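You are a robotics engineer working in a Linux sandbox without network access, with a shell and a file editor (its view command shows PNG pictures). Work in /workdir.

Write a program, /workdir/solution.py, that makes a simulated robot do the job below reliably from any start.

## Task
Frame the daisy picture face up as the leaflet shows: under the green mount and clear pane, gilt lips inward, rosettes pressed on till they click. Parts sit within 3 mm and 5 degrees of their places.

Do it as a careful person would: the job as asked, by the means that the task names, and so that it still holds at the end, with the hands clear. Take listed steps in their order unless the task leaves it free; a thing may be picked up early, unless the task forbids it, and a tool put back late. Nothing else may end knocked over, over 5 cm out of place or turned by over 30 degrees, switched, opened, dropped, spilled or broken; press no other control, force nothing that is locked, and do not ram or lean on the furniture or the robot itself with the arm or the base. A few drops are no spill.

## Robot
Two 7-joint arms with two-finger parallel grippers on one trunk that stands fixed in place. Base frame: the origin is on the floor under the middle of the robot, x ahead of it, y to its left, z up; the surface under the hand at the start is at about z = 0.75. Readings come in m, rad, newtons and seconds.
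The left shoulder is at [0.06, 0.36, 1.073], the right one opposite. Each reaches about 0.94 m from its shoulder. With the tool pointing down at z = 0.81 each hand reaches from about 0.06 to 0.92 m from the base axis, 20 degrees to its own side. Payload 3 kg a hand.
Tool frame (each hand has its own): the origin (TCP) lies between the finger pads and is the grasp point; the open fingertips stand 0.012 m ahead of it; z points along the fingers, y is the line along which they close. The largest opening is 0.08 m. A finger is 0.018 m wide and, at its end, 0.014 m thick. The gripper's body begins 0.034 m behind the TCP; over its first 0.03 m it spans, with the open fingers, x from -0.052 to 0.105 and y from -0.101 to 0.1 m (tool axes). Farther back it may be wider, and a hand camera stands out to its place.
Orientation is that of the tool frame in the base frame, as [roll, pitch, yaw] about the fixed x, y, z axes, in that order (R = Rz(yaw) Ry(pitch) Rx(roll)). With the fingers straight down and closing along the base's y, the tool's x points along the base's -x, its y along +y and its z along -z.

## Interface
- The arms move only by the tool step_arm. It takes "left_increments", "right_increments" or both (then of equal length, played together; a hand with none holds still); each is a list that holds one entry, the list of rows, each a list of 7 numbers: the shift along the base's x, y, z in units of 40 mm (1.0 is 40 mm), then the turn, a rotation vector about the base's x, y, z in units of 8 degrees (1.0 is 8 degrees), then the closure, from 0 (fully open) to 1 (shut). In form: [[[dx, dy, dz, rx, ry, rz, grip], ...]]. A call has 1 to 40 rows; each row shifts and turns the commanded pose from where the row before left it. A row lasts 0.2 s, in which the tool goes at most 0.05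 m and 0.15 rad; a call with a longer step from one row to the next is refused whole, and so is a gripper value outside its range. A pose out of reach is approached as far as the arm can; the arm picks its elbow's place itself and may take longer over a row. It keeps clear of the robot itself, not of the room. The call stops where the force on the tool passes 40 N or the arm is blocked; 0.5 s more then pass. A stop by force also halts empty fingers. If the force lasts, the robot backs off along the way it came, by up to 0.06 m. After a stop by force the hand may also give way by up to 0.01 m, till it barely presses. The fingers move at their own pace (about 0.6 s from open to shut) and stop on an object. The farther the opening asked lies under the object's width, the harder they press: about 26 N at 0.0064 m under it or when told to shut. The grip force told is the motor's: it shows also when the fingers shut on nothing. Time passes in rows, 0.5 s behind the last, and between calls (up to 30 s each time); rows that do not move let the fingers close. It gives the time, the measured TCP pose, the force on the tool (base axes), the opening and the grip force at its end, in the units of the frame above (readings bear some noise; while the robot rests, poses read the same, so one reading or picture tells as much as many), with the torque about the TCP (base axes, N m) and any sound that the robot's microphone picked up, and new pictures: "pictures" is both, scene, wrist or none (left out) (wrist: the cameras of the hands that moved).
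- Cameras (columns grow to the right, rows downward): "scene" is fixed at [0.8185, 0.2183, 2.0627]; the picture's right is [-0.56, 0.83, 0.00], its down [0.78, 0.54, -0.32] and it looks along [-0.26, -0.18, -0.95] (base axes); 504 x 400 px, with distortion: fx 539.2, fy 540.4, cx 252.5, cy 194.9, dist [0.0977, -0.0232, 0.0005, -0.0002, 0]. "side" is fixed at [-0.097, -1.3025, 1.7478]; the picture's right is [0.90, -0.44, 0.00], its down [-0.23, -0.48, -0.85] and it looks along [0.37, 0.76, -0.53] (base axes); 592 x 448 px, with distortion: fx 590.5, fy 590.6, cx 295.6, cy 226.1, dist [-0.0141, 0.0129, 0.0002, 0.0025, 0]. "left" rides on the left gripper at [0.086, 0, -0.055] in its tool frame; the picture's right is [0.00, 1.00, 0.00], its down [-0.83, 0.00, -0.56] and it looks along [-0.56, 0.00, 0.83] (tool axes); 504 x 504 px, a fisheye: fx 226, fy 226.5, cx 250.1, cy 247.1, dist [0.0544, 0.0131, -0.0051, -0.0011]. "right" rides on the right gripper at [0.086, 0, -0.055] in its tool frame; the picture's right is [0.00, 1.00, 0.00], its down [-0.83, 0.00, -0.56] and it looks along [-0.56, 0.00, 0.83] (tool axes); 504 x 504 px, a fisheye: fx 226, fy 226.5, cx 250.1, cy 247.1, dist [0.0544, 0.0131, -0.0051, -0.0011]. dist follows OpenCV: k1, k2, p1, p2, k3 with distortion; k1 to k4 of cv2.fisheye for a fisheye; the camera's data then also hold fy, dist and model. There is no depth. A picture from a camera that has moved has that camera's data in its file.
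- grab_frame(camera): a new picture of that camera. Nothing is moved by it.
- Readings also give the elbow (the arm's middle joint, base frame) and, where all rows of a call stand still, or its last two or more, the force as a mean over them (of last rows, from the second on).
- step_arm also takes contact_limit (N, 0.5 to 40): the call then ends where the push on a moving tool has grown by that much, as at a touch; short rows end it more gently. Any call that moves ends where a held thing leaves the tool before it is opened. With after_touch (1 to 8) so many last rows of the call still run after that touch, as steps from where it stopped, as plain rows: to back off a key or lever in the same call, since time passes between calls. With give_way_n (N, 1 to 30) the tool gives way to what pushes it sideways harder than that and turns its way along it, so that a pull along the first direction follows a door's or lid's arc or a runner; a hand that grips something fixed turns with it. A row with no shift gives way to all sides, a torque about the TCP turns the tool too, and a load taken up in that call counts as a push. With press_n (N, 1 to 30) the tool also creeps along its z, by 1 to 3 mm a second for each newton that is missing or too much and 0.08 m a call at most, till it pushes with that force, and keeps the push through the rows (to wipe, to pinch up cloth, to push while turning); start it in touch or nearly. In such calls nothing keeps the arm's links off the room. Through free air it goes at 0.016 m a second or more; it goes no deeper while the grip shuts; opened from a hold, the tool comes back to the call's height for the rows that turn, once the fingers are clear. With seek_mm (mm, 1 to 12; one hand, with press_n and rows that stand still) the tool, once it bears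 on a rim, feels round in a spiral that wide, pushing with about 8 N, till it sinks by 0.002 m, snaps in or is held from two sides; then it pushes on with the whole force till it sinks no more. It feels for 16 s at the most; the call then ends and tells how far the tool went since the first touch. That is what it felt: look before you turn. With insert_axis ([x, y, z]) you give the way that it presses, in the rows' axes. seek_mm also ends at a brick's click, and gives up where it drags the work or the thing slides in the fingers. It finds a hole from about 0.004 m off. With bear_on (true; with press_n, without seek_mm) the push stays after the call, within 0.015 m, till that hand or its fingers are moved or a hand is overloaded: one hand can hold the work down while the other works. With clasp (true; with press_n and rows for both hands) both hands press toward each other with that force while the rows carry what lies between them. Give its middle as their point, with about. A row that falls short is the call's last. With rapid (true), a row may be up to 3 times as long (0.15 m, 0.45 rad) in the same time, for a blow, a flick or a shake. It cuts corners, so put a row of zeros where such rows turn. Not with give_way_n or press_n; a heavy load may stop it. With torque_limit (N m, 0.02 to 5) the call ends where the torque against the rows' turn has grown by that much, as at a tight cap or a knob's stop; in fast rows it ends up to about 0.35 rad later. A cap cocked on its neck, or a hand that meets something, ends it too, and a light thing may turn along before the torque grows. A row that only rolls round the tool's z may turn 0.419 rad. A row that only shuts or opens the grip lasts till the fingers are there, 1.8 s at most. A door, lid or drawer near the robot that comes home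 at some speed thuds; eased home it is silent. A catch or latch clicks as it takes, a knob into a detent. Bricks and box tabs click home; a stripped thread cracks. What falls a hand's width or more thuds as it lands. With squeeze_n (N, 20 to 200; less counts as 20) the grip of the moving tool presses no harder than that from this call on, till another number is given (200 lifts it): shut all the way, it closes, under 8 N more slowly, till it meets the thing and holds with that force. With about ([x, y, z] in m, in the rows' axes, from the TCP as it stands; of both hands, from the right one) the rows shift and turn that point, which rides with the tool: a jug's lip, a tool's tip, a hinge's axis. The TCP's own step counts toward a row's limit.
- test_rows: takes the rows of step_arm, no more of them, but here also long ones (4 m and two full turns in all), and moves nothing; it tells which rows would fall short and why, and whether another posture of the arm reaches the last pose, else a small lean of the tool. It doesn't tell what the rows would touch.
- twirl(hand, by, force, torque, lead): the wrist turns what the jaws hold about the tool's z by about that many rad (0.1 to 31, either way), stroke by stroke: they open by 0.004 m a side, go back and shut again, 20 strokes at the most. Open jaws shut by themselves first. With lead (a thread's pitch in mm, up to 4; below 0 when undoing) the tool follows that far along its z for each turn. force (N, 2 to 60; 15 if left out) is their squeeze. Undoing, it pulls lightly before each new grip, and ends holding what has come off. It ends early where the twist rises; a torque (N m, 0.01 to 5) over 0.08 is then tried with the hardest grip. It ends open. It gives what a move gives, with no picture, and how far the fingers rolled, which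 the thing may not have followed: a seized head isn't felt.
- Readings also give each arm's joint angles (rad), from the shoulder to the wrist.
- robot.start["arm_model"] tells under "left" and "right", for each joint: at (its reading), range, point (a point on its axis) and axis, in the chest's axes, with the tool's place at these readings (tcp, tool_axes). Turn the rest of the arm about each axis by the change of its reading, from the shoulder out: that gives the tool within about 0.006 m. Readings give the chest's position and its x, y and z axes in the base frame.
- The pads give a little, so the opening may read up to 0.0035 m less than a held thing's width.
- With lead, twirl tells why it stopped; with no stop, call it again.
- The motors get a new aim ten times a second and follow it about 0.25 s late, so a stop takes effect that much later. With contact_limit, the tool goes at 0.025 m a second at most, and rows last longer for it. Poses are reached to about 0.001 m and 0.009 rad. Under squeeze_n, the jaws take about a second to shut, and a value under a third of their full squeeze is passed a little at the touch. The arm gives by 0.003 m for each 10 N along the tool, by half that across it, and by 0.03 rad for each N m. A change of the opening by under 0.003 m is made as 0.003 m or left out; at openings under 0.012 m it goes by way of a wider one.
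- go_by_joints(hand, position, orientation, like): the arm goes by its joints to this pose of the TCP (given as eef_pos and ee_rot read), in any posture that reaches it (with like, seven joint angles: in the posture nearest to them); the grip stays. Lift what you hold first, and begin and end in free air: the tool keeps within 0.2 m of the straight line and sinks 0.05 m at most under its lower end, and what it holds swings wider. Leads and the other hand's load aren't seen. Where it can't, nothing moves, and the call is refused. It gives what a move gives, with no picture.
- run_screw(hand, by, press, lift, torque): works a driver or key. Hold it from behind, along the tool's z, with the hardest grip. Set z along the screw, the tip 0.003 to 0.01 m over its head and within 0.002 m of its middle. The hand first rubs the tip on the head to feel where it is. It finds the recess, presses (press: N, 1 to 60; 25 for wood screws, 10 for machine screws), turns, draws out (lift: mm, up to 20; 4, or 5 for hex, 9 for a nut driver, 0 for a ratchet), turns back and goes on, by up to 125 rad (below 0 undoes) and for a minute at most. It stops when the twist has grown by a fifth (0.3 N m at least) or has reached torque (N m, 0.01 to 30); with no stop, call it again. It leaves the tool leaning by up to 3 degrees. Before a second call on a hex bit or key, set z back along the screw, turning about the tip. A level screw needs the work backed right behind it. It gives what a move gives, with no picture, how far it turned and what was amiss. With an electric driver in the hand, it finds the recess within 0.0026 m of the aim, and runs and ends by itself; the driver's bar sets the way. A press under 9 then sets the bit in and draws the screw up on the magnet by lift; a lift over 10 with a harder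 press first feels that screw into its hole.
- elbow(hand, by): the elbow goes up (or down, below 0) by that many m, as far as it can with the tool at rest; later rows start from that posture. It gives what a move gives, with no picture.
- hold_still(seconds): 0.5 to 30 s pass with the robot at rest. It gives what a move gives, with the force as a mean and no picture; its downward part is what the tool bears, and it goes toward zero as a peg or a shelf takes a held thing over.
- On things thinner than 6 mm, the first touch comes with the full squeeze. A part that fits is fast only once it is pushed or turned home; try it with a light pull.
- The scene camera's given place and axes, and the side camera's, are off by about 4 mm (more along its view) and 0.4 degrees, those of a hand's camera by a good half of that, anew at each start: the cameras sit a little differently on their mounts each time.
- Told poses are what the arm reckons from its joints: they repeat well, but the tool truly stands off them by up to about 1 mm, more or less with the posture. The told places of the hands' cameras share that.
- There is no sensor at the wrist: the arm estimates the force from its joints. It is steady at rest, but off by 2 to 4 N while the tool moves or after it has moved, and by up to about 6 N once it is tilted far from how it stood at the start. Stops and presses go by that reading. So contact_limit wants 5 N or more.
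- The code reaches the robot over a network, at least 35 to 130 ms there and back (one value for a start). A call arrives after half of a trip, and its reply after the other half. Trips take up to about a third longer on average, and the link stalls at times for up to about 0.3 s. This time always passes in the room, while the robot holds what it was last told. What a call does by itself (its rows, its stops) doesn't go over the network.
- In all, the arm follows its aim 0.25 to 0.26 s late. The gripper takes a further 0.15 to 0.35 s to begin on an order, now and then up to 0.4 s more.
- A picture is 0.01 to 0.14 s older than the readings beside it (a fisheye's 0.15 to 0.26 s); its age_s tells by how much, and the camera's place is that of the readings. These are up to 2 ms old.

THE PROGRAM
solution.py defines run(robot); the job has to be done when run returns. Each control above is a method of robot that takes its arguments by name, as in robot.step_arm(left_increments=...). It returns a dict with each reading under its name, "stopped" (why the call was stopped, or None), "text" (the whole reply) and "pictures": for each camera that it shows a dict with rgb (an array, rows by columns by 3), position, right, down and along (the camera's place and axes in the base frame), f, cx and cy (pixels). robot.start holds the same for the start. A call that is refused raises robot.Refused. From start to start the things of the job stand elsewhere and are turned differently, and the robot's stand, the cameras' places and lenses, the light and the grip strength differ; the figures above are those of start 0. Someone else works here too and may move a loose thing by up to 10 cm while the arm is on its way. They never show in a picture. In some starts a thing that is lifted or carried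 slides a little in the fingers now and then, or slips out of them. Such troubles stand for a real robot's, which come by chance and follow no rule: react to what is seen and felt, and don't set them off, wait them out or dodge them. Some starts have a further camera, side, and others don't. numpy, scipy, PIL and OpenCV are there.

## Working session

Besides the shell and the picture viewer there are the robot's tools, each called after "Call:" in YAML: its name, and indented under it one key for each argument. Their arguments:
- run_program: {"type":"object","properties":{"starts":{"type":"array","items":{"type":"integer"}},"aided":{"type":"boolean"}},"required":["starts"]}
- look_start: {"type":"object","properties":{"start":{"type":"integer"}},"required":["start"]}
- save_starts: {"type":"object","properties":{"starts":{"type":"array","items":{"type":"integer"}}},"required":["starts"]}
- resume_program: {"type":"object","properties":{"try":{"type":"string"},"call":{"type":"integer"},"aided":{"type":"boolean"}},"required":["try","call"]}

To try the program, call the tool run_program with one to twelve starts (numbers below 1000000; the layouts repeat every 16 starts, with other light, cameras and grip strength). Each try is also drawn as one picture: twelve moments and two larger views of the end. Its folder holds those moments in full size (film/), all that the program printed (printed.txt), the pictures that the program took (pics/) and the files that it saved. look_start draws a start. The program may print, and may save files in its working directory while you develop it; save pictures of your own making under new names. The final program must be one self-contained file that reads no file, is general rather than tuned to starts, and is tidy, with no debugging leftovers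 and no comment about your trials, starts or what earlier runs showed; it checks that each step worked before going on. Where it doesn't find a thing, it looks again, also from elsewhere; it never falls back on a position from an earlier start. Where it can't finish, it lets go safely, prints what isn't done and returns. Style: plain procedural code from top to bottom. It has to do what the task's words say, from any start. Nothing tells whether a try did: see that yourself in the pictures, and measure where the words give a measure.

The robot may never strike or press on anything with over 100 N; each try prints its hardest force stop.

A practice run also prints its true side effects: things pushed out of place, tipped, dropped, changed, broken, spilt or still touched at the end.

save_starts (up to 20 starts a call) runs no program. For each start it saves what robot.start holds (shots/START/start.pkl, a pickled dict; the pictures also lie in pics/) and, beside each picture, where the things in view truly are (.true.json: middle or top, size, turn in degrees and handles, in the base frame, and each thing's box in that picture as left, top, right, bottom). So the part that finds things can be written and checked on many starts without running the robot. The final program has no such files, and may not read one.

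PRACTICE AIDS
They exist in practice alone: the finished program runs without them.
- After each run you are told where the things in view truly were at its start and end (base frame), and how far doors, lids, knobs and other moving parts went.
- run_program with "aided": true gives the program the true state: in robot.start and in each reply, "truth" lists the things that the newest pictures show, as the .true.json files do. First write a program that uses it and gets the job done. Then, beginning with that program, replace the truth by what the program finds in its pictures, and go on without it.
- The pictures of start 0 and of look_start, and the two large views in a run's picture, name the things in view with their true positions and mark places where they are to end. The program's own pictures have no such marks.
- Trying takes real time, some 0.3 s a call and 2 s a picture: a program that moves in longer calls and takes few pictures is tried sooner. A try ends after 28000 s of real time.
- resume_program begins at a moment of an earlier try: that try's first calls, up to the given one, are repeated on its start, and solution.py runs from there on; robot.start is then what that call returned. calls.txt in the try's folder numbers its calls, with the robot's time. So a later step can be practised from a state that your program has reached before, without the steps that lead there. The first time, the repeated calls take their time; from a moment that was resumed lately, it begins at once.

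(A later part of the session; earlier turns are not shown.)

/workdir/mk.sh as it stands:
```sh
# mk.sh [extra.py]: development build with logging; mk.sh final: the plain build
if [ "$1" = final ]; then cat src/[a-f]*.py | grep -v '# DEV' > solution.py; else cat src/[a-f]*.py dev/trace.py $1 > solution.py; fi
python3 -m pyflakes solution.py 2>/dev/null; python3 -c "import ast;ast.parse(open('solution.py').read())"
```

```bash
cd /workdir && cat src/d_plan.py src/e_sheets.py
```

```text
# ---------------------------------------------------------------- planning
# Seen from above, each thing is a rectangle: x, y, half length, half width, yaw and the height of its top.

def rectangle(point, half, yaw, top):
    return [point[0], point[1], half[0], half[1], yaw, top]


def gaps(own, others):
    """The free distance from each of some rectangles to each of some others; negative where they overlap."""
    own, others = np.asarray(own, float)[:, None], np.asarray(others, float)[None]
    dx, dy = others[..., 0] - own[..., 0], others[..., 1] - own[..., 1]
    between = np.radians(others[..., 4] - own[..., 4])
    cos, sin = np.abs(np.cos(between)), np.abs(np.sin(between))
    found = []
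    for a, b in ((own, others), (others, own)):
        c, s = np.cos(np.radians(a[..., 4])), np.sin(np.radians(a[..., 4]))
        found.append(np.abs(dx * c + dy * s) - a[..., 2] - b[..., 2] * cos - b[..., 3] * sin)
        found.append(np.abs(dy * c - dx * s) - a[..., 3] - b[..., 2] * sin - b[..., 3] * cos)
    return np.max(found, axis=0)


def half_height(part):
    if part['kind'] == 'rosette':
        return 0.0145 * np.sin(np.radians(lean(part))) + 0.006 * abs(part['R'][2, 2])
    return np.abs(part['R'][2]) @ SIZE[part['kind']] / 2


def footprint(part):
    return rectangle(part['p'], SIZE[part['kind']] / 2, heading(part['R'][:, 0]), part['p'][2] + half_height(part))


def obstacles(but):
    """All that a finger might come down on, but for one part."""
    fixed = [(0.09, 0, 0.26, 0.33, BOARD), (0, 0, 0.081, 0.101, 0.007), (0, 0, 0.089, 0.051, 0.001),
             (0, 0, 0.041, 0.109, 0.001), (-0.01, 0.25, 0.042, 0.067, RACK), (0.25, 0, 0.1, 0.21, 0.26)]
    fixed += [(x, y, 0.012, 0.012, PEG) for x, y, _, _ in SEATS['rosette']]
    found = [rectangle(from_frame([x, y, 0]), half, frame_yaw(), level(top)) for x, y, *half, top in fixed]
    return np.array(found + [footprint(part) for part in state['loose'] + seated() if part is not but])


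def hand_fits(position, yaw):
    """Whether the gripper's body and its camera stay off the leaflet."""
    leaflet = rectangle(from_frame([0.25 + 0.5 * (position[2] + 0.034 - level(BOARD)), 0, 0]), (0.1, 0.21), frame_yaw(), 0)
    camera = position + tool_axes((yaw, 0, 0))[:, 0] * 0.05
    return gaps([rectangle(position, (0.052, 0.102), yaw, 0), rectangle(camera, (0.055, 0.045), yaw, 0)], [leaflet]).min() > 0.004


def approach_opening(kind):
    return SIZE[kind][1] + 0.008


def grasps(part):
    """The ways to take a part from above, best first.

    A firm grasp holds a level part deeply enough to seat it; any other only serves to lay it down afresh.
    """
    kind, tilted = part['kind'], lean(part) > 12
    if kind != 'rosette':
        reach = SIZE[kind][0] / 2 - 0.017
        yaws, offsets = heading(part['R'][:, 0]) + np.array([0, 180]), np.linspace(-reach, reach, 13)
    elif tilted:
        yaws, offsets = heading(part['R'][:, 2]) + np.array([0, 180]), np.linspace(-0.006, 0.006, 7)
    else:
        yaws, offsets = frame_yaw() + np.arange(0, 360, 15), [0.0]
    others = obstacles(part)
    top, bottom = part['p'][2] + half_height(part), part['p'][2] - half_height(part)
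    deepest = max(bottom, level(TABLE)) + 0.0025
    found = []
    for yaw in yaws:
        for offset in offsets:
            along, across = turned(yaw)[:, 0], turned(yaw)[:, 1]
            point = part['p'] + offset * along
            fingers = [rectangle(point + side * (SIZE[kind][1] / 2 + 0.009) * across, (0.009, 0.009), yaw, 0) for side in (1, -1)]
            free = gaps(fingers, others).min(axis=0)
            tip = max([deepest, *(others[free < 0.002, 5] + 0.0015)])
            position = np.array([*point[:2], tip + TIP])
            if top - tip < 0.0002 or not hand_fits(position, yaw):
                continue
            room = min([0.008, *free[others[:, 5] + 0.001 > tip]])
            cost = (0.008 - room) * 10 + abs(offset) + (tip - deepest) * 20
            found.append({'position': position, 'yaw': yaw, 'cost': cost, 'firm': not tilted and top - tip > 0.008})
    return sorted(found, key=lambda grasp: grasp['cost'])


def carried_to(part, grasp, point, turn):
    """Where the hand stands once it has turned the part about the vertical and brought it to a point."""
    return point + turned(turn) @ (grasp['position'] - part['p']), grasp['yaw'] + turn


def seatings(part):
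    """The ways to bring a part to a free seat in one go."""
    found = []
    for grasp in grasps(part):
        for hand in HANDS:
            if not grasp['firm'] or not within_reach(hand, grasp['position'], grasp['yaw']):
                continue
            for seat in state['free'][part['kind']]:
                point = from_frame(seat[:3])
                if part['kind'] == 'rosette':
                    turns = frame_yaw() + heading([np.sign(seat[0]), np.sign(seat[1])]) + np.array([0, 90, -90]) - grasp['yaw']
                else:
                    turns = [frame_yaw() + seat[3] - heading(part['R'][:, 0])]
                for turn in turns:
                    position, yaw = carried_to(part, grasp, point, turn)
                    if within_reach(hand, position, yaw) and hand_fits(position, yaw):
                        swing = abs(wrist_turn(hand, position, yaw) - wrist_turn(hand, grasp['position'], grasp['yaw']))
                        cost = grasp['cost'] + 0.2 * np.linalg.norm(point - part['p']) + swing * 1e-4
                        found.append({'action': put_on, 'part': part, 'hand': hand, 'grasp': grasp, 'point': point,
                                      'turn': turn, 'seat': seat, 'cost': cost})
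    return found


def free_spots(part):
    """Places on the board where the part can lie with room for the fingers, nearest first."""
    size, others = SIZE[part['kind']], obstacles(part)[1:]
    yaws = [0] if part['kind'] == 'rosette' else range(0, 360, 30)
    spots = np.array([rectangle(from_frame([x, y, 0]), size / 2 + 0.006, frame_yaw() + yaw, 0) for yaw in yaws
                      for x in np.arange(-0.13, 0.12, 0.02) for y in np.arange(-0.29, 0.3, 0.02)])
    for_fingers = spots.copy()
    for_fingers[:, 2:4] = 0.02, size[1] / 2 + 0.024
    rims = [rectangle(from_frame([x, y, 0]), half, frame_yaw(), 0)
            for x, y, *half in ((-0.27, 0, 0.1, 1), (0, 0.43, 1, 0.1), (0, -0.43, 1, 0.1))]
    spots = spots[(gaps(spots, [*others, *rims]).min(axis=1) > 0) & (gaps(for_fingers, others).min(axis=1) > 0)]
    spots = spots[np.argsort(np.linalg.norm(spots[:, :2] - part['p'][:2], axis=1), kind='stable')]
    return [(np.array([x, y, level(BOARD) + size[2] / 2]), yaw) for x, y, _, _, yaw, _ in spots]


def relayings(part, away_from=None):
    """Ways to lay a part down elsewhere, so that it can be seated from there or is out of another's way."""
    spots = free_spots(part)
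    for grasp in grasps(part):
        for hand in HANDS:
            if not within_reach(hand, grasp['position'], grasp['yaw']):
                continue
            for point, spot_yaw in spots:
                turn = 0 if part['kind'] == 'rosette' else spot_yaw - heading(part['R'][:, 0])
                position, yaw = carried_to(part, grasp, point, turn)
                if not (within_reach(hand, position, yaw) and hand_fits(position, yaw)):
                    continue
                before = dict(part)
                part.update(p=point, R=turned(spot_yaw))
                if away_from is None:
                    useful = any(can_follow(plan, from_here=False) for plan in sorted_by_cost(seatings(part))[:2])
                else:
                    useful = gaps([footprint(part)], [footprint(away_from)]).min() > 0.03
                part.update(before)
                if useful:
                    yield {'action': lay_down, 'part': part, 'hand': hand, 'grasp': grasp, 'point': point, 'turn': turn}
                    break


def draggings(part):
    """Ways to slide a part over the board with a fingertip, to where the fingers can take it."""
    others, start = obstacles(part)[1:], part['p']
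    steps = np.arange(-0.06, 0.061, 0.015)
    for by in sorted((np.array([x, y, 0]) for x in steps for y in steps), key=np.linalg.norm)[1:]:
        x, y, _ = to_frame(start + by)
        swept = [footprint(dict(part, p=start + share * by)) for share in (0.3, 0.65, 1)]
        if x < -0.14 or abs(y) > 0.3 or gaps(swept, others).min() < 0.004:
            continue
        part['p'] = start + by
        useful = any(grasp['firm'] and grasp['cost'] < 0.06 for grasp in grasps(part))
        part['p'] = start
        position = start + (half_height(part) + TIP) * UP
        for hand in HANDS if useful else ():
            for yaw in frame_yaw() + np.array([0, 90, -90]):
                if all(within_reach(hand, place, yaw) and hand_fits(place, yaw) for place in (position, position + by)):
                    yield {'action': drag, 'part': part, 'hand': hand, 'grasp': {'position': position, 'yaw': yaw},
                           'point': start + by, 'turn': 0}


def sorted_by_cost(plans):
    return sorted(plans, key=lambda plan: plan['cost'])


def carry_height(part, grasp):
    bottom = part['p'][2] - half_height(part)
    tallest = RACK if part['kind'] == 'rosette' else PEG
    return max(level(tallest + 0.012), bottom + 0.02) + grasp['position'][2] - bottom


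def can_follow(plan, from_here=True):
    """Whether the arm can do a plan without meeting the robot's own body or the end of a joint."""
    hand, part, grasp = plan['hand'], plan['part'], plan['grasp']
    if not from_here:
        return np.linalg.norm(grasp['position'][:2] - SHOULDER[hand]) > 0.33
    call_on(hand)
    way = route(tool(hand)[0], attitude_of(hand)[0], grasp['position'], grasp['yaw'], level(0.07))
    way += route(grasp['position'], grasp['yaw'], *carried_to(part, grasp, plan['point'], plan['turn']), carry_height(part, grasp))
    verdict = state['robot'].test_rows(**{hand + '_increments': [rows_through(hand, way, 1.0, 60)]})
    return 'fall short' not in verdict['text']


def choose(kind):
    """The next thing to do toward seating the parts of one kind."""
    parts = [part for part in state['loose'] if part['kind'] == kind]
    refused = set()
    for plan in sorted_by_cost([plan for part in parts for plan in seatings(part)]):
        key = (plan['hand'], id(plan['grasp']))
        if key not in refused and len(refused) < 30 and can_follow(plan):
            return plan
        refused.add(key)
    for part in parts:
        for plan in relayings(part):
            if can_follow(plan):
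                return plan
    for part in parts:
        for plan in draggings(part):
            if can_follow(plan):
                return plan
    for part in parts:
        for other in sorted(state['loose'], key=lambda other: gaps([footprint(part)], [footprint(other)]).min()):
            if other is not part and gaps([footprint(part)], [footprint(other)]).min() < 0.025:
                for plan in relayings(other, away_from=part):
                    if can_follow(plan):
                        return plan
    raise Setback(f'there is no way to take a {kind}')




# ---------------------------------------------------------------- the sheets
# A sheet's edges are named by the turn from the frame's axes to axes whose y points out through that edge.
# What the hand holds is given as the pose, in the tool's axes, of the sheet's middle with the held edge's axes.

CLEAR_HEIGHT = RACK + 0.012


def half_sizes(edge):
    """Half of a sheet's size along an edge and across it."""
    return SHEET[:2] / 2 if edge % 180 == 0 else SHEET[1::-1] / 2


def lowest_corner(middle, axes, edge):
    return middle[2] - np.abs(axes[2, :2]) @ half_sizes(edge)


def over_pocket(held, edge, x, y, z, slope, skew=0.0):
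    """The hand's pose when the leading corner of the held sheet is so far from its place in the pocket."""
    (along, across), pocket = half_sizes(edge), turned(frame_yaw() + edge)
    axes = pocket @ turned(skew, 0, slope)
    corner = state['frame'][0] + pocket @ [along + x, y - across - PLAY, state['laid'] * SHEET[2] + z]
    return hand_for(held, corner + axes @ [-along, across, 0], axes)


def way_to_pocket(held, edge, position, attitude):
    """Waypoints that bring the lifted sheet over the frame, and only there turn it to its slope."""
    goal, goal_attitude = over_pocket(held, edge, 0, 0.025, PEG + 0.008, SLOPE)
    start_attitude, goal_attitude = unwound('left', position, attitude), unwound('left', goal, goal_attitude)
    middle, goal_middle = position + tool_axes(attitude) @ held[0], goal + tool_axes(goal_attitude) @ held[0]
    way = []
    for share in np.linspace(0, 1, 7):
        attitude = start_attitude + share * (goal_attitude - start_attitude)
        axes = tool_axes(attitude)
        rise = level(CLEAR_HEIGHT) - lowest_corner(goal_middle, axes @ held[1], edge) if share else middle[2] - goal_middle[2]
        way.append((goal_middle + max(rise, 0) * UP - axes @ held[0], attitude))
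    return way + [(goal, goal_attitude)]


def under_sheet(held, edge, slope):
    """The hand's pose and opening when its lower finger bears the raised edge of a sheet that stands in the pocket."""
    across, pocket, fallen = half_sizes(edge)[1], turned(frame_yaw() + edge), 39 - slope
    grip, facing = -held[0] @ held[1][:, 0], np.sign(-held[1][0, 0])
    axes, opening = pocket @ tool_axes((0, 0, 0.3 * fallen - 46)), min(WIDE, 0.024 + 0.004 * fallen)
    foot = np.array([grip, 0.0005 - across - PLAY, state['laid'] * SHEET[2]])
    point = state['frame'][0] + pocket @ (foot + 2 * across * turned(0, 0, slope)[:, 1])
    return point - axes @ [0, opening / 2, 0.0003 * fallen - 0.004], attitude_from(axes * (facing, facing, 1)), opening


def lay_sheet(held, edge):
    """Stands the held sheet's lower edge in the pocket's far end, one corner first, and lets it down on a finger."""
    def pose(x, y, z, skew):
        return over_pocket(held, edge, x, y, z, SLOPE, skew)

    move('left', pose(-0.004, 0.02, 0.012, -4), step=0.008)
    if not comes_down('left', pose(-0.004, 0.013, 0.0035, -4), 0.003):
        raise Setback('the sheet met something over the pocket')
    settle('left', *pose(-0.004, 0.013, 0.0035, -4))
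    move('left', pose(-0.004, 0.0025, 0.0035, -4), pose(0.002, 0.0025, 0.0035, -4), pose(0.002, 0.0025, 0.0035, 0),
         pose(0, 0.0015, 0.003, 0), pose(0, 0, 0.0015, 0), step=0.002, turn=1)
    set_opening('left', 0.012)
    last = np.degrees(0.0205 / (2 * half_sizes(edge)[1]))
    move('left', *[under_sheet(held, edge, slope) for slope in np.linspace(39, last, 17)], step=0.02)
    outward = turned(frame_yaw() + edge)[:, 1]
    shift('left', 0.012 * outward, step=0.001)
    shift('left', 0.06 * UP - 0.01 * outward)
    move('left', (from_frame([0, 0, 0.09]) + 0.03 * outward, (attitude_of('left')[0], 0, 0)))


def take_from_rack(middle, axes):
    """Lifts a sheet out of its slot by the middle of its top edge and leans it back; gives how it is held."""
    top, attitude = middle - axes[:, 1] * SHEET[1] / 2 + SHEET[1] * UP, (frame_yaw(), 0, 0)
    set_opening('left', 0.034)
    travel('left', top + (TIP + 0.01) * UP, frame_yaw())
    settle('left', top + (TIP + 0.01) * UP, attitude)
    if not comes_down('left', (top - 0.012 * UP, attitude), 0.005):
        raise Setback('the fingers met something over the sheet')
    set_opening('left', 0)
    if not 0.001 < width_held('left') < 0.004:
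        raise Setback('the fingers did not shut on the sheet')
    position, hand_axes = tool('left')
    held = hand_axes.T @ [*(top - position)[:2] * (1, 0), top[2] - position[2] - SHEET[1] / 2], DOWN @ turned(0, 0, 90)
    lifted = position + (level(CLEAR_HEIGHT) + SHEET[1] - top[2]) * UP
    move('left', (lifted, attitude), (lifted, (frame_yaw(), 0, -22)), step=0.008, turn=4)
    return held


def put_in_sheet():
    name, slot = SHEETS[state['laid']]
    call_on('left')
    pose = find_racked_sheet(slot)
    if pose is None:
        raise Setback(f'the {name} is not in the rack')
    held, edge = take_from_rack(*pose), 0
    move('left', *way_to_pocket(held, edge, tool('left')[0], attitude_of('left')), step=0.02, turn=4)
    lay_sheet(look_at_held_sheet(held, edge), edge)
    for x, y in ((0.052, -0.02), (-0.052, 0.02)):
        if abs(feel_height('left', from_frame([x, y, (state['laid'] + 1) * SHEET[2]]), frame_yaw())) > 0.0014:
            raise Setback(f'the {name} does not lie flat in the pocket')
    state['laid'] += 1
    set_opening('left', WIDE)
    follow_frame(look_from('left', from_frame([0.02, 0, 0.09]), frame_yaw()), [])
```

```bash
cd /workdir && cat src/f_job.py dev/trace.py dev/x2.py dev/vt.py dev/t8.py dev/mont.py; ls runs | tail -30; ls dev/cases
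```

```text
# ---------------------------------------------------------------- the rails and the rosettes

def pick_up(plan):
    """Takes the part and lifts it; gives the height to carry it at."""
    hand, part, grasp = plan['hand'], plan['part'], plan['grasp']
    position, attitude = grasp['position'], (grasp['yaw'], 0, 0)
    set_opening(hand, approach_opening(part['kind']))
    above = np.array([*position[:2], part['p'][2] + half_height(part) + TIP + 0.006])
    travel(hand, above + 0.015 * UP, grasp['yaw'])
    move(hand, (above, attitude), step=0.005, contact_limit=8)
    settle(hand, above, attitude)
    move(hand, (position, attitude), step=0.003, contact_limit=8)
    if tool(hand)[0][2] > position[2] + 0.002:
        raise Setback(f"the fingers met something beside the {part['kind']}")
    set_opening(hand, 0)
    if abs(width_held(hand) - SIZE[part['kind']][1]) > 0.004:
        set_opening(hand, approach_opening(part['kind']))
        raise Setback(f"the fingers did not shut on the {part['kind']}")
    plan['grasp'] = grasp = dict(grasp, position=np.array([*position[:2], tool(hand)[0][2]]))
    height = carry_height(part, grasp)
    shift(hand, (height - position[2]) * UP, step=0.01)
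    return height


def carry(hand, position, yaw, height):
    """Takes what the hand holds to over a place."""
    move(hand, *route(tool(hand)[0], attitude_of(hand)[0], np.array([*position[:2], height]), yaw, height), step=0.025)


def let_go(hand, kind):
    set_opening(hand, approach_opening(kind))
    shift(hand, 0.035 * UP, step=0.012)


def set_down(hand, kind, position, yaw, height):
    carry(hand, position, yaw, height)
    move(hand, (position + 0.01 * UP, (yaw, 0, 0)), step=0.008)
    move(hand, (position - 0.002 * UP, (yaw, 0, 0)), step=0.0015, contact_limit=5)
    let_go(hand, kind)


def lay_down(plan):
    """Lays a part flat on a free spot of the board."""
    part, height = plan['part'], pick_up(plan)
    goal, yaw = carried_to(part, plan['grasp'], plan['point'], plan['turn'])
    set_down(plan['hand'], part['kind'], goal + (half_height(part) - SIZE[part['kind']][2] / 2) * UP, yaw, height)
    part.update(p=plan['point'], R=turned(plan['turn'] + heading(part['R'][:, 0])), seen_by=set())


def slide(hand, top, by, yaw):
    """Bears on something with shut fingers and draws it along."""
    set_opening(hand, 0)
    travel(hand, top + (TIP + 0.02) * UP, yaw)
    move(hand, (top + (TIP - 0.01) * UP, (yaw, 0, 0)), step=0.0015, contact_limit=5)
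    shift(hand, by, step=0.004, press_n=5)
    shift(hand, 0.03 * UP, step=0.012)


def drag(plan):
    part = plan['part']
    slide(plan['hand'], plan['grasp']['position'] - TIP * UP, plan['point'] - part['p'], plan['grasp']['yaw'])
    part.update(p=plan['point'], seen_by=set())


def lower_rail(plan, held):
    """Lowers one end between the corner blocks, draws it up to its block, levels the rail and sets it on its pins."""
    hand, seat, length = plan['hand'], plan['seat'], SIZE[plan['part']['kind']][0]
    centre, axes = from_frame(seat[:3]), turned(frame_yaw() + seat[3])
    end = 1 if held[1][:, 0] @ held[0] <= 0 else -1
    heel = np.array([end * length / 2, 0, -0.007])

    def pose(gap, height, raised=0.0):
        tilted = axes @ turned(0, end * np.degrees(raised / length))
        return hand_for(held, centre + axes @ (heel + [end * (0.0005 - gap), 0, height]) - tilted @ heel, tilted)

    move(hand, pose(0.0045, PEG + 0.004, 0.013), step=0.005, turn=3)
    settle(hand, *pose(0.0045, PEG + 0.004, 0.013))
    if not comes_down(hand, pose(0.0045, BLOCK - 0.003, 0.013), 0.002):
        return False
    move(hand, pose(-0.0015, BLOCK - 0.003, 0.013), pose(-0.0015, BLOCK - 0.003), pose(0.0005, BLOCK - 0.004), step=0.0015, turn=1)
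    lowest = max(0.0, len(SHEETS) * SHEET[2] + 0.0005 - (pose(0.0005, 0)[0][2] - TIP - level(0)))
    return comes_down(hand, pose(0.0005, lowest), 0.001)


def press_rosette(plan, held):
    """Sets the rosette on its peg and presses it till it clicks."""
    hand = plan['hand']
    attitude = (attitude_of(hand)[0], 0, 0)
    position = from_frame(plan['seat'][:3]) - tool_axes(attitude) @ held[0]
    state['clicked'] = False
    move(hand, (position + 0.012 * UP, attitude), step=0.005)
    settle(hand, position + 0.012 * UP, attitude)
    move(hand, (position - 0.002 * UP, attitude), step=0.001, contact_limit=6)
    if not state['clicked']:
        play(hand, [[0.0] * 6 + [1.0]] * 5, press_n=28, seek_mm=4)
    return state['clicked']


def put_on(plan):
    """Brings a part to its seat and feels that it is down; one that will not go on is put back."""
    hand, part, kind, seat = plan['hand'], plan['part'], plan['part']['kind'], plan['seat']
    height = pick_up(plan)
    position, yaw = carried_to(part, plan['grasp'], plan['point'], plan['turn'])
    for _ in range(3):
        carry(hand, position, yaw, height)
        if (press_rosette if kind == 'rosette' else lower_rail)(plan, look_at_held(plan)):
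            break
    else:
        set_down(hand, kind, plan['grasp']['position'], plan['grasp']['yaw'], height)
        raise Setback(f'the {kind} does not go on')
    let_go(hand, kind)
    if abs(feel_height(hand, from_frame(seat[:3]) + SIZE[kind][2] / 2 * UP, yaw)) > 0.002:
        raise Setback(f'the {kind} is not down on its seat')
    state['free'][kind].remove(seat)
    state['loose'] = [other for other in state['loose'] if other is not part]


def fit_next(kind):
    """Takes one step toward seating the parts of one kind."""
    plan = choose(kind)
    if plan['hand'] in plan['part']['seen_by']:
        plan['action'](plan)
    else:
        look_at_part(plan['hand'], plan['part'], plan['grasp'])


# ---------------------------------------------------------------- the job

def withdraw():
    """Sets down whatever is still held, lets go and takes the hands away."""
    for hand in HANDS:
        if state['parked'][hand]:
            continue
        try:
            if state['opening'][hand] == 0 and width_held(hand) > 0.001:
                shift(hand, (level(TABLE) + TIP - tool(hand)[0][2]) * UP, step=0.004, contact_limit=5)
                set_opening(hand, width_held(hand) + 0.008)
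            park(hand)
        except (Setback, state['robot'].Refused) as setback:
            print('While withdrawing:', setback)


def still_to_do():
    sheets = [name for name, _ in SHEETS[state['laid']:]]
    return sheets + [kind for kind, seats in state['free'].items() for _ in seats]


def next_step():
    if 'right' not in state['frames']:
        find_frame('right')
    elif 'left' not in state['frames']:
        find_frame('left')
    elif state['laid'] < len(SHEETS):
        put_in_sheet()
    elif not state['surveyed']:
        survey()
    else:
        fit_next(still_to_do()[0])


def run(robot):
    state.update(robot=robot, reading=robot.start, opening=dict.fromkeys(HANDS, WIDE), parked=dict.fromkeys(HANDS, False),
                 clicked=False, mount={}, board_colour={}, frame=None, frames={}, laid=0, surveyed=False,
                 loose=[], free={kind: list(seats) for kind, seats in SEATS.items()})
    setbacks = 0
    for _ in range(MOST_STEPS):
        if not still_to_do() or setbacks > MOST_SETBACKS:
            break
        try:
            next_step()
        except (Setback, robot.Refused) as setback:
            print('Setback:', setback)
            setbacks += 1
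            state['surveyed'] = False
            withdraw()
    withdraw()
    print('Not put in place: ' + ', '.join(still_to_do()) if still_to_do() else 'The picture is framed.')


# ---- development only
import pickle, sys, copy
LOG = []
def note(*a):
    LOG.append('%6.1f ' % state['reading']['clock'] + ' '.join(str(x) for x in a)); open('log.txt', 'w').write('\n'.join(LOG)+'\n')
def mm(x): return np.round(np.asarray(x)*1000, 1).tolist()
def caller(skip=('look_from', 'wrapper', 'snap', 'shift', 'move', 'comes_down')):
    f = sys._getframe(2)
    while f.f_code.co_name in skip or f.f_code.co_name.startswith(('<', 'after_')): f = f.f_back
    return f.f_code.co_name
def desc(p): return '%s %s yaw %.0f lean %.0f sh %.2f' % (p['kind'], mm(to_frame(p['p'])), heading(p['R'][:, 0]), lean(p), p.get('share', 0))
def wrap(name, before=None, after=None):
    inner = globals()[name]
    def wrapper(*a, **k):
        if before: before(*a, **k)
        try: r = inner(*a, **k)
        except Exception as e:
            if not getattr(e, 'noted', 0): e.noted = 1; note('RAISE', name, repr(e)[:200])
            raise
        if after: after(r, *a, **k)
        return r
    globals()[name] = wrapper
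_play = play
def play(hand, rows, **options):
    try: return _play(hand, rows, **options)
    finally:
        r = state['reading']
        extra = [l[:110] for l in r['text'].split('\n') if not any(l.startswith(k) for k in ('clock', 'stops so', 'left_', 'right_', 'chest', 'left joints', 'right joints')) and 'as much as was asked' not in l]
        if extra: note('   TEXT', caller(), extra)
NPIC = [0]
def snap(hand):
    state['reading'] = state['robot'].hold_still(seconds=0.5)
    r = state['robot'].grab_frame(camera=hand)
    keep = {k: copy.deepcopy(v) for k, v in state.items() if k not in ('robot', 'reading', 'debug')}
    pickle.dump(dict(pic=r['pictures'][hand], hand=hand, reading={k: v for k, v in state['reading'].items() if k not in ('pictures', 'truth')}, truth=r.get('truth'), state=keep), open('%03d_%s.pkl' % (NPIC[0], caller()), 'wb')); NPIC[0] += 1
    return make_view(hand, r['pictures'][hand])
def after_move(r, hand, *way, **k):
    if 'contact_limit' in k and caller() != 'feel_height': note('   touch' if r else '   free', caller(), mm(tool(hand)[0]-way[-1][0]), state['reading'][hand+'_contact_force'])
wrap('move', after=after_move)
wrap('feel_height', after=lambda r, *a: note('  felt', mm(r)))
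wrap('find_frame', after=lambda r, h: note('frame', h, mm(state['frame'][0]), '%.2f' % frame_yaw(), mm(state['mount'][h][:3])))
wrap('follow_frame', before=lambda *a: globals().update(F0=state['frame']), after=lambda r, *a: note('  follow', r, mm(state['frame'][0]-F0[0]), '%.2f' % frame_yaw(), len(state['debug'][1])))
wrap('find_racked_sheet', after=lambda r, s: note('racked', r is not None and (mm(to_frame(r[0])), round(lean({'R': r[1]}), 1))))
wrap('survey', after=lambda r: note('survey', *['\n         '+desc(p) for p in state['loose']]))
wrap('look_at_part', after=lambda r, h, p, g: note('close', h, desc(p)))
wrap('look_at_held', after=lambda r, pl: note('  held', mm(r[0]), 'vs plan', mm(r[0]-tool_axes((pl['grasp']['yaw'], 0, 0)).T@(pl['part']['p']-pl['grasp']['position'])), np.round(Rotation.from_matrix(DOWN@r[1]).as_euler('ZYX', degrees=True), 1)))
for _n in ('put_on', 'lay_down', 'drag'):
    wrap(_n, before=lambda pl, _n=_n: note('PLAN', _n, pl['hand'], pl['part']['kind'], pl.get('seat'), mm(pl['grasp']['position']-pl['part']['p']), round(pl['grasp']['yaw']), round(wrapped(pl['turn']))))
wrap('next_step')
wrap('run', after=lambda r, robot: note('END', still_to_do()))
# drop test: lets a chosen sheet slide out at a chosen moment of its carry, then takes pictures
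import os
def pick_case():
    fs = sorted(f for f in os.listdir('/workdir/dev/cases'))
    for f in fs:
        try: os.rename('/workdir/dev/cases/' + f, '/workdir/dev/taken/' + f); return [float(x) for x in f.split('_')[1:]]
        except OSError: pass
_rows = rows_through
_play2 = play
CASE = {}
def play(hand, rows, **options):
    who = caller()
    if 'c' not in CASE: CASE['c'] = pick_case(); CASE['n'] = 0; note('CASE', CASE['c'])
    if CASE['c'] and state['laid'] == CASE['c'][0] and who in ('take_from_rack', 'put_in_sheet') and state['opening']['left'] == 0 and len(rows) > 3 and width_held('left') > 0.001:
        k = int(CASE['c'][1]) - CASE['n']; CASE['n'] += len(rows)
        if k < len(rows):
            CASE['c'] = None
            if k > 0: _play2(hand, rows[:k])
            state['robot'].step_arm(left_increments=[[[0.0]*6+[0.9]]]); state['opening']['left'] = 0.008
            state['reading'] = state['robot'].hold_still(seconds=1.5)
            note('DROPPED at', mm(to_frame(tool('left')[0])), np.round(attitude_of('left')))
            DROP()
    return _play2(hand, rows, **options)
def DROP():
    withdraw(); call_on('left')
    for y in (0.04, 0.2, 0.34):
        look_from('left', from_frame([0.04, y, 0.24]), frame_yaw())
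    raise SystemExit
_run = run
def run(robot):
    try: _run(robot)
    except SystemExit: pass
import pickle,glob,sys,time
for f in ('a_head','b_motion','c1_vision','c2_find','c3_look','d_plan'):
    try: exec(open(f'/workdir/src/{f}.py').read())
    except FileNotFoundError: pass
np.set_printoptions(suppress=True,linewidth=200)
KIND={'long frame rail':'long rail','short frame rail':'short rail','corner rosette':'rosette'}
def reset():
    state.update(mount={h:np.zeros(6) for h in HANDS},loose=[]); state.update(board_colour={},frames={},laid=0,free={k:list(v) for k,v in SEATS.items()})
def loadv(fn,bal=True):
    d=pickle.load(open(fn,'rb')); state['reading']=d['reading']; v=make_view(d['hand'],d['pic']); v['d']=d; v['fn']=fn
    return balance(v) if bal else v
def trueB(v):
    t=[t for t in v['d']['truth'] if t['name']=='frame back']
    return np.array([*t[0]['centre'][:2],0.768]) if t else None
def draw(v,traced=None,k=2):
    im=cv2.resize(np.ascontiguousarray(v['picture']['rgb'][:,:,::-1]),None,fx=k,fy=k,interpolation=cv2.INTER_CUBIC)
    for w,pts,found,pl in traced or state['debug'][0]:
        if w is not v or not len(pts): continue
        u,vv,_=pixels(v,pts)
        for a,b,f in zip(u,vv,found): cv2.circle(im,(int((a+.5)*k*4-2),int((b+.5)*k*4-2)),5,(0,255,0) if f else (0,0,255),-1,cv2.LINE_AA,2)
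    return im
def calibrate(run,hand):
    fs=[f for f in sorted(glob.glob(run+'/*_calib.pkl')) if pickle.load(open(f,'rb'))['hand']==hand]
    B=trueB(loadv(fs[0],False)); state['frame']=(B+[0.003,-0.003,0],np.eye(3))
    vs=[loadv(f) for f in fs]
    state['frame'],sup=fit(vs,[(SHAPE['back'],*state['frame'])],fixtures(),(0.01,0.01,1e-5,0.01,0.01,3),(14,7,3,2),(0.004,0.5))
    return vs,B,sup
exec(open('dev/vt.py').read())
ims=[]
for run in sorted(glob.glob('runs/015_start*')):
    L=open(run+'/log.txt').read().split('\n'); case=[l[7:] for l in L if 'CASE' in l or 'DROPPED' in l]
    fs=sorted(glob.glob(run+'/*_DROP.pkl')); d=pickle.load(open(fs[1],'rb')); state.update(d['state'])
    name=SHEETS[state['laid']][0]
    t=[t for f in fs for t in pickle.load(open(f,'rb'))['truth'] if name in t['name']][0]
    print(run[5:],case,np.round(to_frame(t['centre']),3),t['yaw'],t['tilt'],np.round(np.array(t['foot_top_z'])-0.768,3))
    ims.append(pickle.load(open(fs[1 if to_frame(t['centre'])[1]<0.3 else 2],'rb'))['pic']['rgb'][20:400,:,::-1])
ims.append(ims[0]*0)
cv2.imwrite('pics/m1.png',np.vstack([np.hstack(ims[i:i+3]) for i in range(0,12,3)]))
import sys,cv2,pickle,numpy as np
# usage: mont.py out scale cols crop files...
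out,scale,cols=sys.argv[1],float(sys.argv[2]),int(sys.argv[3])
crop=None if sys.argv[4]=='-' else [int(x) for x in sys.argv[4].split(',')]
ims=[]
for f in sys.argv[5:]:
    im=pickle.load(open(f,'rb'))['pic']['rgb'][:,:,::-1] if f.endswith('pkl') else cv2.imread(f)
    if crop: im=im[crop[1]:crop[3],crop[0]:crop[2]]
    ims.append(cv2.resize(np.ascontiguousarray(im),None,fx=scale,fy=scale,interpolation=cv2.INTER_CUBIC if scale>1 else cv2.INTER_AREA))
H=max(i.shape[0] for i in ims);W=max(i.shape[1] for i in ims)
ims=[cv2.copyMakeBorder(i,0,H-i.shape[0],0,W-i.shape[1],0) for i in ims]
while len(ims)%cols: ims.append(np.zeros_like(ims[0]))
cv2.imwrite(out,np.vstack([np.hstack(ims[i:i+cols]) for i in range(0,len(ims),cols)]))
008_start6
009_start2
009_start6
009_start9
010_start0
010_start12
011_start1
011_start11
011_start4
012_start2
012_start3
012_start5
013_start10
013_start2
013_start6
013_start7
013_start8
013_start9
014_start13
015_start14
015_start15
015_start16
015_start17
015_start19
015_start20
015_start21
015_start23
015_start24
015_start27
015_start28
```

```bash
cd /workdir && sh mk.sh && tail -5 solution.py && nproc
```

```text
wrap('look_at_held', after=lambda r, pl: note('  held', mm(r[0]), 'vs plan', mm(r[0]-tool_axes((pl['grasp']['yaw'], 0, 0)).T@(pl['part']['p']-pl['grasp']['position'])), np.round(Rotation.from_matrix(DOWN@r[1]).as_euler('ZYX', degrees=True), 1)))
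for _n in ('put_on', 'lay_down', 'drag'):
    wrap(_n, before=lambda pl, _n=_n: note('PLAN', _n, pl['hand'], pl['part']['kind'], pl.get('seat'), mm(pl['grasp']['position']-pl['part']['p']), round(pl['grasp']['yaw']), round(wrapped(pl['turn']))))
wrap('next_step')
wrap('run', after=lambda r, robot: note('END', still_to_do()))
2
```

Call:
run_program:
  starts: [100,101,102,103,104,105,106,107]

```text
start 100: the program ran to its end; ended at 730 s after 431 calls; force stops 0; side effects: none; picture: runs/016_start100/film.png
truly, at the start (base frame, m): frame back middle [0.575, -0.08, 0.775], turned -90.0 degrees; finished daisy picture middle [0.565, 0.119, 0.851], turned 90.0 degrees; window mount middle [0.565, 0.174, 0.851], turned -90.0 degrees; acrylic pane middle [0.565, 0.219, 0.851], turned 90.0 degrees; long frame rail middle [0.645, -0.342, 0.769], turned 94.0 degrees; long frame rail middle [0.565, -0.342, 0.769], turned 88.0 degrees; short frame rail middle [0.514, -0.298, 0.769], turned -77.0 degrees; short frame rail middle [0.465, -0.315, 0.769], turned -90.0 degrees; corner rosette middle [0.461, 0.282, 0.756], turned -51.0 degrees; corner rosette middle [0.434, -0.06, 0.768], turned -176.0 degrees; corner rosette middle [0.417, -0.321, 0.768], turned 166.0 degrees; corner rosette middle [0.398, -0.123, 0.764], turned 106.0 degrees; framing drawing board middle [0.665, -0.08, 0.773], turned -90.0 degrees; leaflet middle [0.822, -0.08, 0.895], turned -90.0 degrees
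truly, at the end (base frame, m): frame back middle [0.575, -0.08, 0.775], turned -91.0 degrees; finished daisy picture middle [0.574, -0.081, 0.769], turned -91.0 degrees; window mount middle [0.574, -0.081, 0.771], turned -91.0 degrees; acrylic pane middle [0.575, -0.08, 0.773], turned -91.0 degrees; long frame rail middle [0.506, -0.08, 0.775], turned 89.0 degrees; long frame rail middle [0.644, -0.082, 0.775], turned -91.0 degrees; short frame rail middle [0.573, -0.169, 0.775], turned 179.0 degrees; short frame rail middle [0.576, 0.009, 0.775], turned -1.0 degrees; corner rosette middle [0.645, 0.008, 0.789], turned -81.0 degrees; corner rosette middle [0.506, 0.01, 0.789], turned -177.0 degrees; corner rosette middle [0.504, -0.169, 0.789], turned -180.0 degrees; corner rosette middle [0.643, -0.171, 0.789], turned 99.0 degrees
The picture is framed.

start 101: the program ran to its end; ended at 830 s after 479 calls; force stops 0; side effects: none; picture: runs/016_start101/film.png
truly, at the start (base frame, m): frame back middle [0.625, -0.08, 0.775], turned -90.0 degrees; finished daisy picture middle [0.615, 0.119, 0.851], turned 90.0 degrees; window mount middle [0.615, 0.174, 0.851], turned -90.0 degrees; acrylic pane middle [0.615, 0.219, 0.851], turned 90.0 degrees; long frame rail middle [0.693, -0.289, 0.769], turned -104.0 degrees; long frame rail middle [0.628, -0.387, 0.769], turned -83.0 degrees; short frame rail middle [0.568, -0.394, 0.769], turned 100.0 degrees; short frame rail middle [0.496, -0.359, 0.769], turned -116.0 degrees; corner rosette middle [0.649, 0.28, 0.756], turned 25.0 degrees; corner rosette middle [0.449, -0.2, 0.765], turned -2.0 degrees; corner rosette middle [0.512, -0.192, 0.768], turned 90.0 degrees; corner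 rosette middle [0.557, -0.25, 0.768], turned 162.0 degrees; leaflet middle [0.872, -0.08, 0.895], turned -90.0 degrees; framing drawing board middle [0.715, -0.08, 0.773], turned -90.0 degrees
truly, at the end (base frame, m): frame back middle [0.625, -0.079, 0.775], turned -90.0 degrees; finished daisy picture middle [0.625, -0.08, 0.769], turned -90.0 degrees; window mount middle [0.624, -0.08, 0.771], turned -90.0 degrees; acrylic pane middle [0.625, -0.08, 0.773], turned -90.0 degrees; long frame rail middle [0.556, -0.08, 0.775], turned 90.0 degrees; long frame rail middle [0.694, -0.08, 0.775], turned -90.0 degrees; short frame rail middle [0.625, -0.168, 0.775], turned 180.0 degrees; short frame rail middle [0.625, 0.009, 0.775], turned 0.0 degrees; corner rosette middle [0.694, 0.01, 0.789], turned -6.0 degrees; corner rosette middle [0.555, 0.01, 0.789], turned 19.0 degrees; corner rosette middle [0.555, -0.169, 0.789], turned 90.0 degrees; corner rosette middle [0.694, -0.169, 0.789], turned 161.0 degrees
Setback: the long rail is not where it was seen
The picture is framed.

start 102: the program ran to its end; ended at 718 s after 419 calls; force stops 0; side effects: none; picture: runs/016_start102/film.png
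truly, at the start (base frame, m): frame back middle [0.525, 0.07, 0.775], turned -90.0 degrees; finished daisy picture middle [0.515, 0.268, 0.851], turned 90.0 degrees; window mount middle [0.515, 0.324, 0.851], turned -90.0 degrees; acrylic pane middle [0.515, 0.368, 0.851], turned 90.0 degrees; long frame rail middle [0.638, -0.241, 0.769], turned 76.0 degrees; long frame rail middle [0.525, -0.165, 0.769], turned -90.0 degrees; short frame rail middle [0.47, -0.165, 0.769], turned -90.0 degrees; short frame rail middle [0.415, -0.165, 0.769], turned -90.0 degrees; corner rosette middle [0.654, 0.416, 0.756], turned -41.0 degrees; corner rosette middle [0.391, 0.102, 0.768], turned -90.0 degrees; corner rosette middle [0.356, 0.029, 0.768], turned 116.0 degrees; corner rosette middle [0.382, -0.064, 0.768], turned -60.0 degrees; leaflet middle [0.772, 0.07, 0.895], turned -90.0 degrees; framing drawing board middle [0.615, 0.07, 0.773], turned -90.0 degrees
truly, at the end (base frame, m): frame back middle [0.524, 0.068, 0.775], turned -90.0 degrees; finished daisy picture middle [0.523, 0.067, 0.769], turned -90.0 degrees; window mount middle [0.524, 0.067, 0.771], turned -90.0 degrees; acrylic pane middle [0.524, 0.067, 0.773], turned -90.0 degrees; long frame rail middle [0.455, 0.067, 0.775], turned 90.0 degrees; long frame rail middle [0.593, 0.068, 0.775], turned -90.0 degrees; short frame rail middle [0.524, -0.021, 0.775], turned -180.0 degrees; short frame rail middle [0.524, 0.157, 0.775], turned 0.0 degrees; corner rosette middle [0.593, 0.157, 0.789], turned -85.0 degrees; corner rosette middle [0.454, 0.157, 0.789], turned -72.0 degrees; corner rosette middle [0.594, -0.022, 0.789], turned 132.0 degrees; corner rosette middle [0.455, -0.022, 0.789],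 turned -59.0 degrees; daisy card set middle [0.64, -0.607, 0.759], turned -93.0 degrees; teal gift box left front ear middle [0.659, -0.71, 0.751], turned to 0.0 degrees (shut 90.0, open 0.0); red paint tin middle [0.74, -0.607, 0.76], turned -87.0 degrees
truly, parts that move: teal gift box left front ear turns from 90 (shut) to 0 (open) degrees: 0 at the start, 0 to 0 on the way, 0 at the end
The picture is framed.

start 103: the program ran to its end; ended at 836 s after 462 calls; force stops 0; side effects: none; picture: runs/016_start103/film.png
truly, at the start (base frame, m): frame back middle [0.475, -0.03, 0.775], turned -90.0 degrees; finished daisy picture middle [0.465, 0.168, 0.851], turned 90.0 degrees; window mount middle [0.465, 0.224, 0.851], turned -90.0 degrees; acrylic pane middle [0.465, 0.268, 0.851], turned 90.0 degrees; long frame rail middle [0.585, -0.311, 0.769], turned 95.0 degrees; long frame rail middle [0.475, -0.265, 0.769], turned -90.0 degrees; short frame rail middle [0.42, -0.265, 0.769], turned -90.0 degrees; short frame rail middle [0.326, -0.27, 0.769], turned 122.0 degrees; corner rosette middle [0.508, 0.116, 0.768], turned 94.0 degrees; corner rosette middle [0.298, 0.03, 0.764], turned -90.0 degrees; corner rosette middle [0.341, -0.061, 0.768], turned -90.0 degrees; corner rosette middle [0.368, -0.358, 0.768], turned -138.0 degrees; leaflet middle [0.722, -0.03, 0.895], turned -90.0 degrees; framing drawing board middle [0.565, -0.03, 0.773], turned -90.0 degrees
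truly, at the end (base frame, m): frame back middle [0.475, -0.03, 0.775], turned -90.0 degrees; finished daisy picture middle [0.474, -0.031, 0.769], turned -90.0 degrees; window mount middle [0.475, -0.031, 0.771], turned -90.0 degrees; acrylic pane middle [0.475, -0.031, 0.773], turned -90.0 degrees; long frame rail middle [0.406, -0.031, 0.775], turned 90.0 degrees; long frame rail middle [0.544, -0.03, 0.775], turned -90.0 degrees; short frame rail middle [0.475, -0.119, 0.775], turned 180.0 degrees; short frame rail middle [0.475, 0.059, 0.775], turned 0.0 degrees; corner rosette middle [0.544, 0.059, 0.789], turned 95.0 degrees; corner rosette middle [0.405, 0.059, 0.789], turned -91.0 degrees; corner rosette middle [0.406, -0.12, 0.789], turned -108.0 degrees; corner rosette middle [0.545, -0.12, 0.789], turned -108.0 degrees; daisy card set middle [0.59, -0.707, 0.759], turned -93.0 degrees; red paint tin middle [0.69, -0.707, 0.76], turned -87.0 degrees; teal gift box left front ear middle [0.609, -0.81, 0.751], turned to 0.0 degrees (shut 90.0, open 0.0)
truly, parts that move: teal gift box left front ear turns from 90 (shut) to 0 (open) degrees: 0 at the start, 0 to 0 on the way, 0 at the end
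The picture is framed.

start 104: the program ran to its end; ended at 735 s after 428 calls; force stops 0; side effects: none; picture: runs/016_start104/film.png
truly, at the start (base frame, m): frame back middle [0.625, 0.02, 0.775], turned -90.0 degrees; finished daisy picture middle [0.615, 0.218, 0.851], turned 90.0 degrees; window mount middle [0.615, 0.274, 0.851], turned -90.0 degrees; acrylic pane middle [0.615, 0.318, 0.851], turned 90.0 degrees; long frame rail middle [0.703, -0.31, 0.769], turned 69.0 degrees; long frame rail middle [0.578, -0.116, 0.769], turned 171.0 degrees; short frame rail middle [0.57, -0.215, 0.769], turned -90.0 degrees; short frame rail middle [0.471, -0.284, 0.769], turned 106.0 degrees; corner rosette middle [0.517, 0.288, 0.768], turned -179.0 degrees; corner rosette middle [0.477, 0.078, 0.768], turned -147.0 degrees; corner rosette middle [0.459, -0.011, 0.768], turned -113.0 degrees; corner rosette middle [0.448, -0.075, 0.764], turned 2.0 degrees; framing drawing board middle [0.715, 0.02, 0.773], turned -90.0 degrees; leaflet middle [0.872, 0.02, 0.895], turned -90.0 degrees
truly, at the end (base frame, m): frame back middle [0.626, 0.019, 0.775], turned -90.0 degrees; finished daisy picture middle [0.626, 0.019, 0.769], turned -90.0 degrees; window mount middle [0.626, 0.019, 0.771], turned -90.0 degrees; acrylic pane middle [0.625, 0.019, 0.773], turned -90.0 degrees; long frame rail middle [0.557, 0.019, 0.775], turned 90.0 degrees; long frame rail middle [0.695, 0.019, 0.775], turned -90.0 degrees; short frame rail middle [0.625, -0.07, 0.775], turned -180.0 degrees; short frame rail middle [0.626, 0.108, 0.775], turned 0.0 degrees; corner rosette middle [0.695, 0.109, 0.789], turned 166.0 degrees; corner rosette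 middle [0.556, 0.109, 0.789], turned -148.0 degrees; corner rosette middle [0.556, -0.07, 0.789], turned -113.0 degrees; corner rosette middle [0.695, -0.07, 0.789], turned 17.0 degrees
The picture is framed.

start 105: the program ran to its end; ended at 692 s after 407 calls; force stops 0; side effects: none; picture: runs/016_start105/film.png
truly, at the start (base frame, m): frame back middle [0.475, -0.08, 0.775], turned -90.0 degrees; finished daisy picture middle [0.465, 0.119, 0.851], turned 90.0 degrees; window mount middle [0.465, 0.174, 0.851], turned -90.0 degrees; acrylic pane middle [0.465, 0.219, 0.851], turned 90.0 degrees; long frame rail middle [0.6, -0.362, 0.769], turned 174.0 degrees; long frame rail middle [0.475, -0.315, 0.769], turned -90.0 degrees; short frame rail middle [0.338, -0.4, 0.769], turned -96.0 degrees; short frame rail middle [0.34, -0.261, 0.769], turned -84.0 degrees; corner rosette middle [0.307, 0.105, 0.768], turned -38.0 degrees; corner rosette middle [0.311, -0.059, 0.768], turned -117.0 degrees; corner rosette middle [0.365, -0.159, 0.768], turned 78.0 degrees; corner rosette middle [0.415, -0.29, 0.768], turned 116.0 degrees; framing drawing board middle [0.565, -0.08, 0.773], turned -90.0 degrees; leaflet middle [0.722, -0.08, 0.895], turned -90.0 degrees
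truly, at the end (base frame, m): frame back middle [0.476, -0.08, 0.775], turned -90.0 degrees; finished daisy picture middle [0.475, -0.081, 0.769], turned -90.0 degrees; window mount middle [0.475, -0.08, 0.771], turned -90.0 degrees; acrylic pane middle [0.477, -0.081, 0.773], turned -90.0 degrees; long frame rail middle [0.407, -0.081, 0.775], turned 90.0 degrees; long frame rail middle [0.545, -0.08, 0.775], turned -90.0 degrees; short frame rail middle [0.475, 0.009, 0.775], turned 1.0 degrees; short frame rail middle [0.476, -0.169, 0.775], turned -180.0 degrees; corner rosette middle [0.544, 0.01, 0.789], turned -23.0 degrees; corner rosette middle [0.405, 0.009, 0.789], turned -102.0 degrees; corner rosette middle [0.407, -0.17, 0.789], turned 108.0 degrees; corner rosette middle [0.546, -0.169, 0.789], turned 132.0 degrees; daisy card set middle [0.59, -0.757, 0.759], turned -93.0 degrees
The picture is framed.

start 106: the program ran to its end; ended at 900 s after 507 calls; force stops 0; side effects: none; picture: runs/016_start106/film.png
truly, at the start (base frame, m): frame back middle [0.625, 0.02, 0.775], turned -90.0 degrees; finished daisy picture middle [0.615, 0.218, 0.851], turned 90.0 degrees; window mount middle [0.615, 0.274, 0.851], turned -90.0 degrees; acrylic pane middle [0.615, 0.318, 0.851], turned 90.0 degrees; long frame rail middle [0.727, -0.206, 0.769], turned 89.0 degrees; long frame rail middle [0.625, -0.215, 0.769], turned -90.0 degrees; short frame rail middle [0.459, -0.215, 0.769], turned 76.0 degrees; short frame rail middle [0.554, -0.224, 0.769], turned 47.0 degrees; corner rosette middle [0.625, 0.389, 0.756], turned -14.0 degrees; corner rosette middle [0.491, 0.052, 0.768], turned -90.0 degrees; corner rosette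 middle [0.491, -0.011, 0.768], turned -90.0 degrees; corner rosette middle [0.487, -0.125, 0.768], turned -111.0 degrees; framing drawing board middle [0.715, 0.02, 0.773], turned -90.0 degrees; leaflet middle [0.872, 0.02, 0.895], turned -90.0 degrees
truly, at the end (base frame, m): frame back middle [0.624, 0.02, 0.775], turned -90.0 degrees; finished daisy picture middle [0.624, 0.02, 0.769], turned -90.0 degrees; window mount middle [0.624, 0.02, 0.771], turned -90.0 degrees; acrylic pane middle [0.625, 0.019, 0.773], turned -90.0 degrees; long frame rail middle [0.555, 0.02, 0.775], turned 90.0 degrees; long frame rail middle [0.693, 0.021, 0.775], turned -90.0 degrees; short frame rail middle [0.624, 0.109, 0.775], turned 0.0 degrees; short frame rail middle [0.624, -0.069, 0.775], turned 180.0 degrees; corner rosette middle [0.625, 0.389, 0.756], turned -14.0 degrees; corner rosette middle [0.555, 0.11, 0.789], turned -90.0 degrees; corner rosette middle [0.555, -0.069, 0.789], turned -90.0 degrees; corner rosette middle [0.487, -0.125, 0.768], turned -111.0 degrees
Setback: the left hand did not reach its place
Setback: the left hand did not reach its place
Setback: the left hand did not reach its place
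Setback: the left hand did not reach its place
Setback: the left hand did not reach its place
Setback: the left hand did not reach its place
Not put in place: rosette, rosette

start 107: the program ran to its end; ended at 791 s after 457 calls; force stops 0; side effects: none; picture: runs/016_start107/film.png
truly, at the start (base frame, m): frame back middle [0.475, -0.08, 0.775], turned -90.0 degrees; finished daisy picture middle [0.465, 0.119, 0.851], turned 90.0 degrees; window mount middle [0.465, 0.174, 0.851], turned -90.0 degrees; acrylic pane middle [0.465, 0.219, 0.851], turned 90.0 degrees; long frame rail middle [0.589, -0.243, 0.769], turned 89.0 degrees; long frame rail middle [0.475, -0.315, 0.769], turned -90.0 degrees; short frame rail middle [0.42, -0.315, 0.769], turned -90.0 degrees; short frame rail middle [0.348, -0.328, 0.769], turned -123.0 degrees; corner rosette middle [0.528, 0.085, 0.768], turned 44.0 degrees; corner rosette middle [0.326, -0.224, 0.768], turned 112.0 degrees; corner rosette middle [0.306, -0.082, 0.768], turned 173.0 degrees; corner rosette middle [0.347, -0.011, 0.768], turned -162.0 degrees; leaflet middle [0.722, -0.08, 0.895], turned -90.0 degrees; framing drawing board middle [0.565, -0.08, 0.773], turned -90.0 degrees
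truly, at the end (base frame, m): frame back middle [0.475, -0.08, 0.775], turned -90.0 degrees; finished daisy picture middle [0.475, -0.08, 0.769], turned -90.0 degrees; window mount middle [0.475, -0.08, 0.771], turned -90.0 degrees; acrylic pane middle [0.474, -0.08, 0.773], turned -90.0 degrees; long frame rail middle [0.406, -0.079, 0.775], turned 90.0 degrees; long frame rail middle [0.544, -0.08, 0.775], turned -90.0 degrees; short frame rail middle [0.474, -0.169, 0.775], turned 180.0 degrees; short frame rail middle [0.475, 0.009, 0.775], turned 0.0 degrees; corner rosette middle [0.545, 0.009, 0.789], turned 43.0 degrees; corner rosette middle [0.405, -0.169, 0.789], turned 112.0 degrees; corner rosette middle [0.544, -0.17, 0.789], turned -168.0 degrees; corner rosette middle [0.406, 0.01, 0.789], turned -162.0 degrees; daisy card set middle [0.59, -0.757, 0.759], turned -93.0 degrees
Setback: the short rail is not where it was seen
The picture is framed.
```

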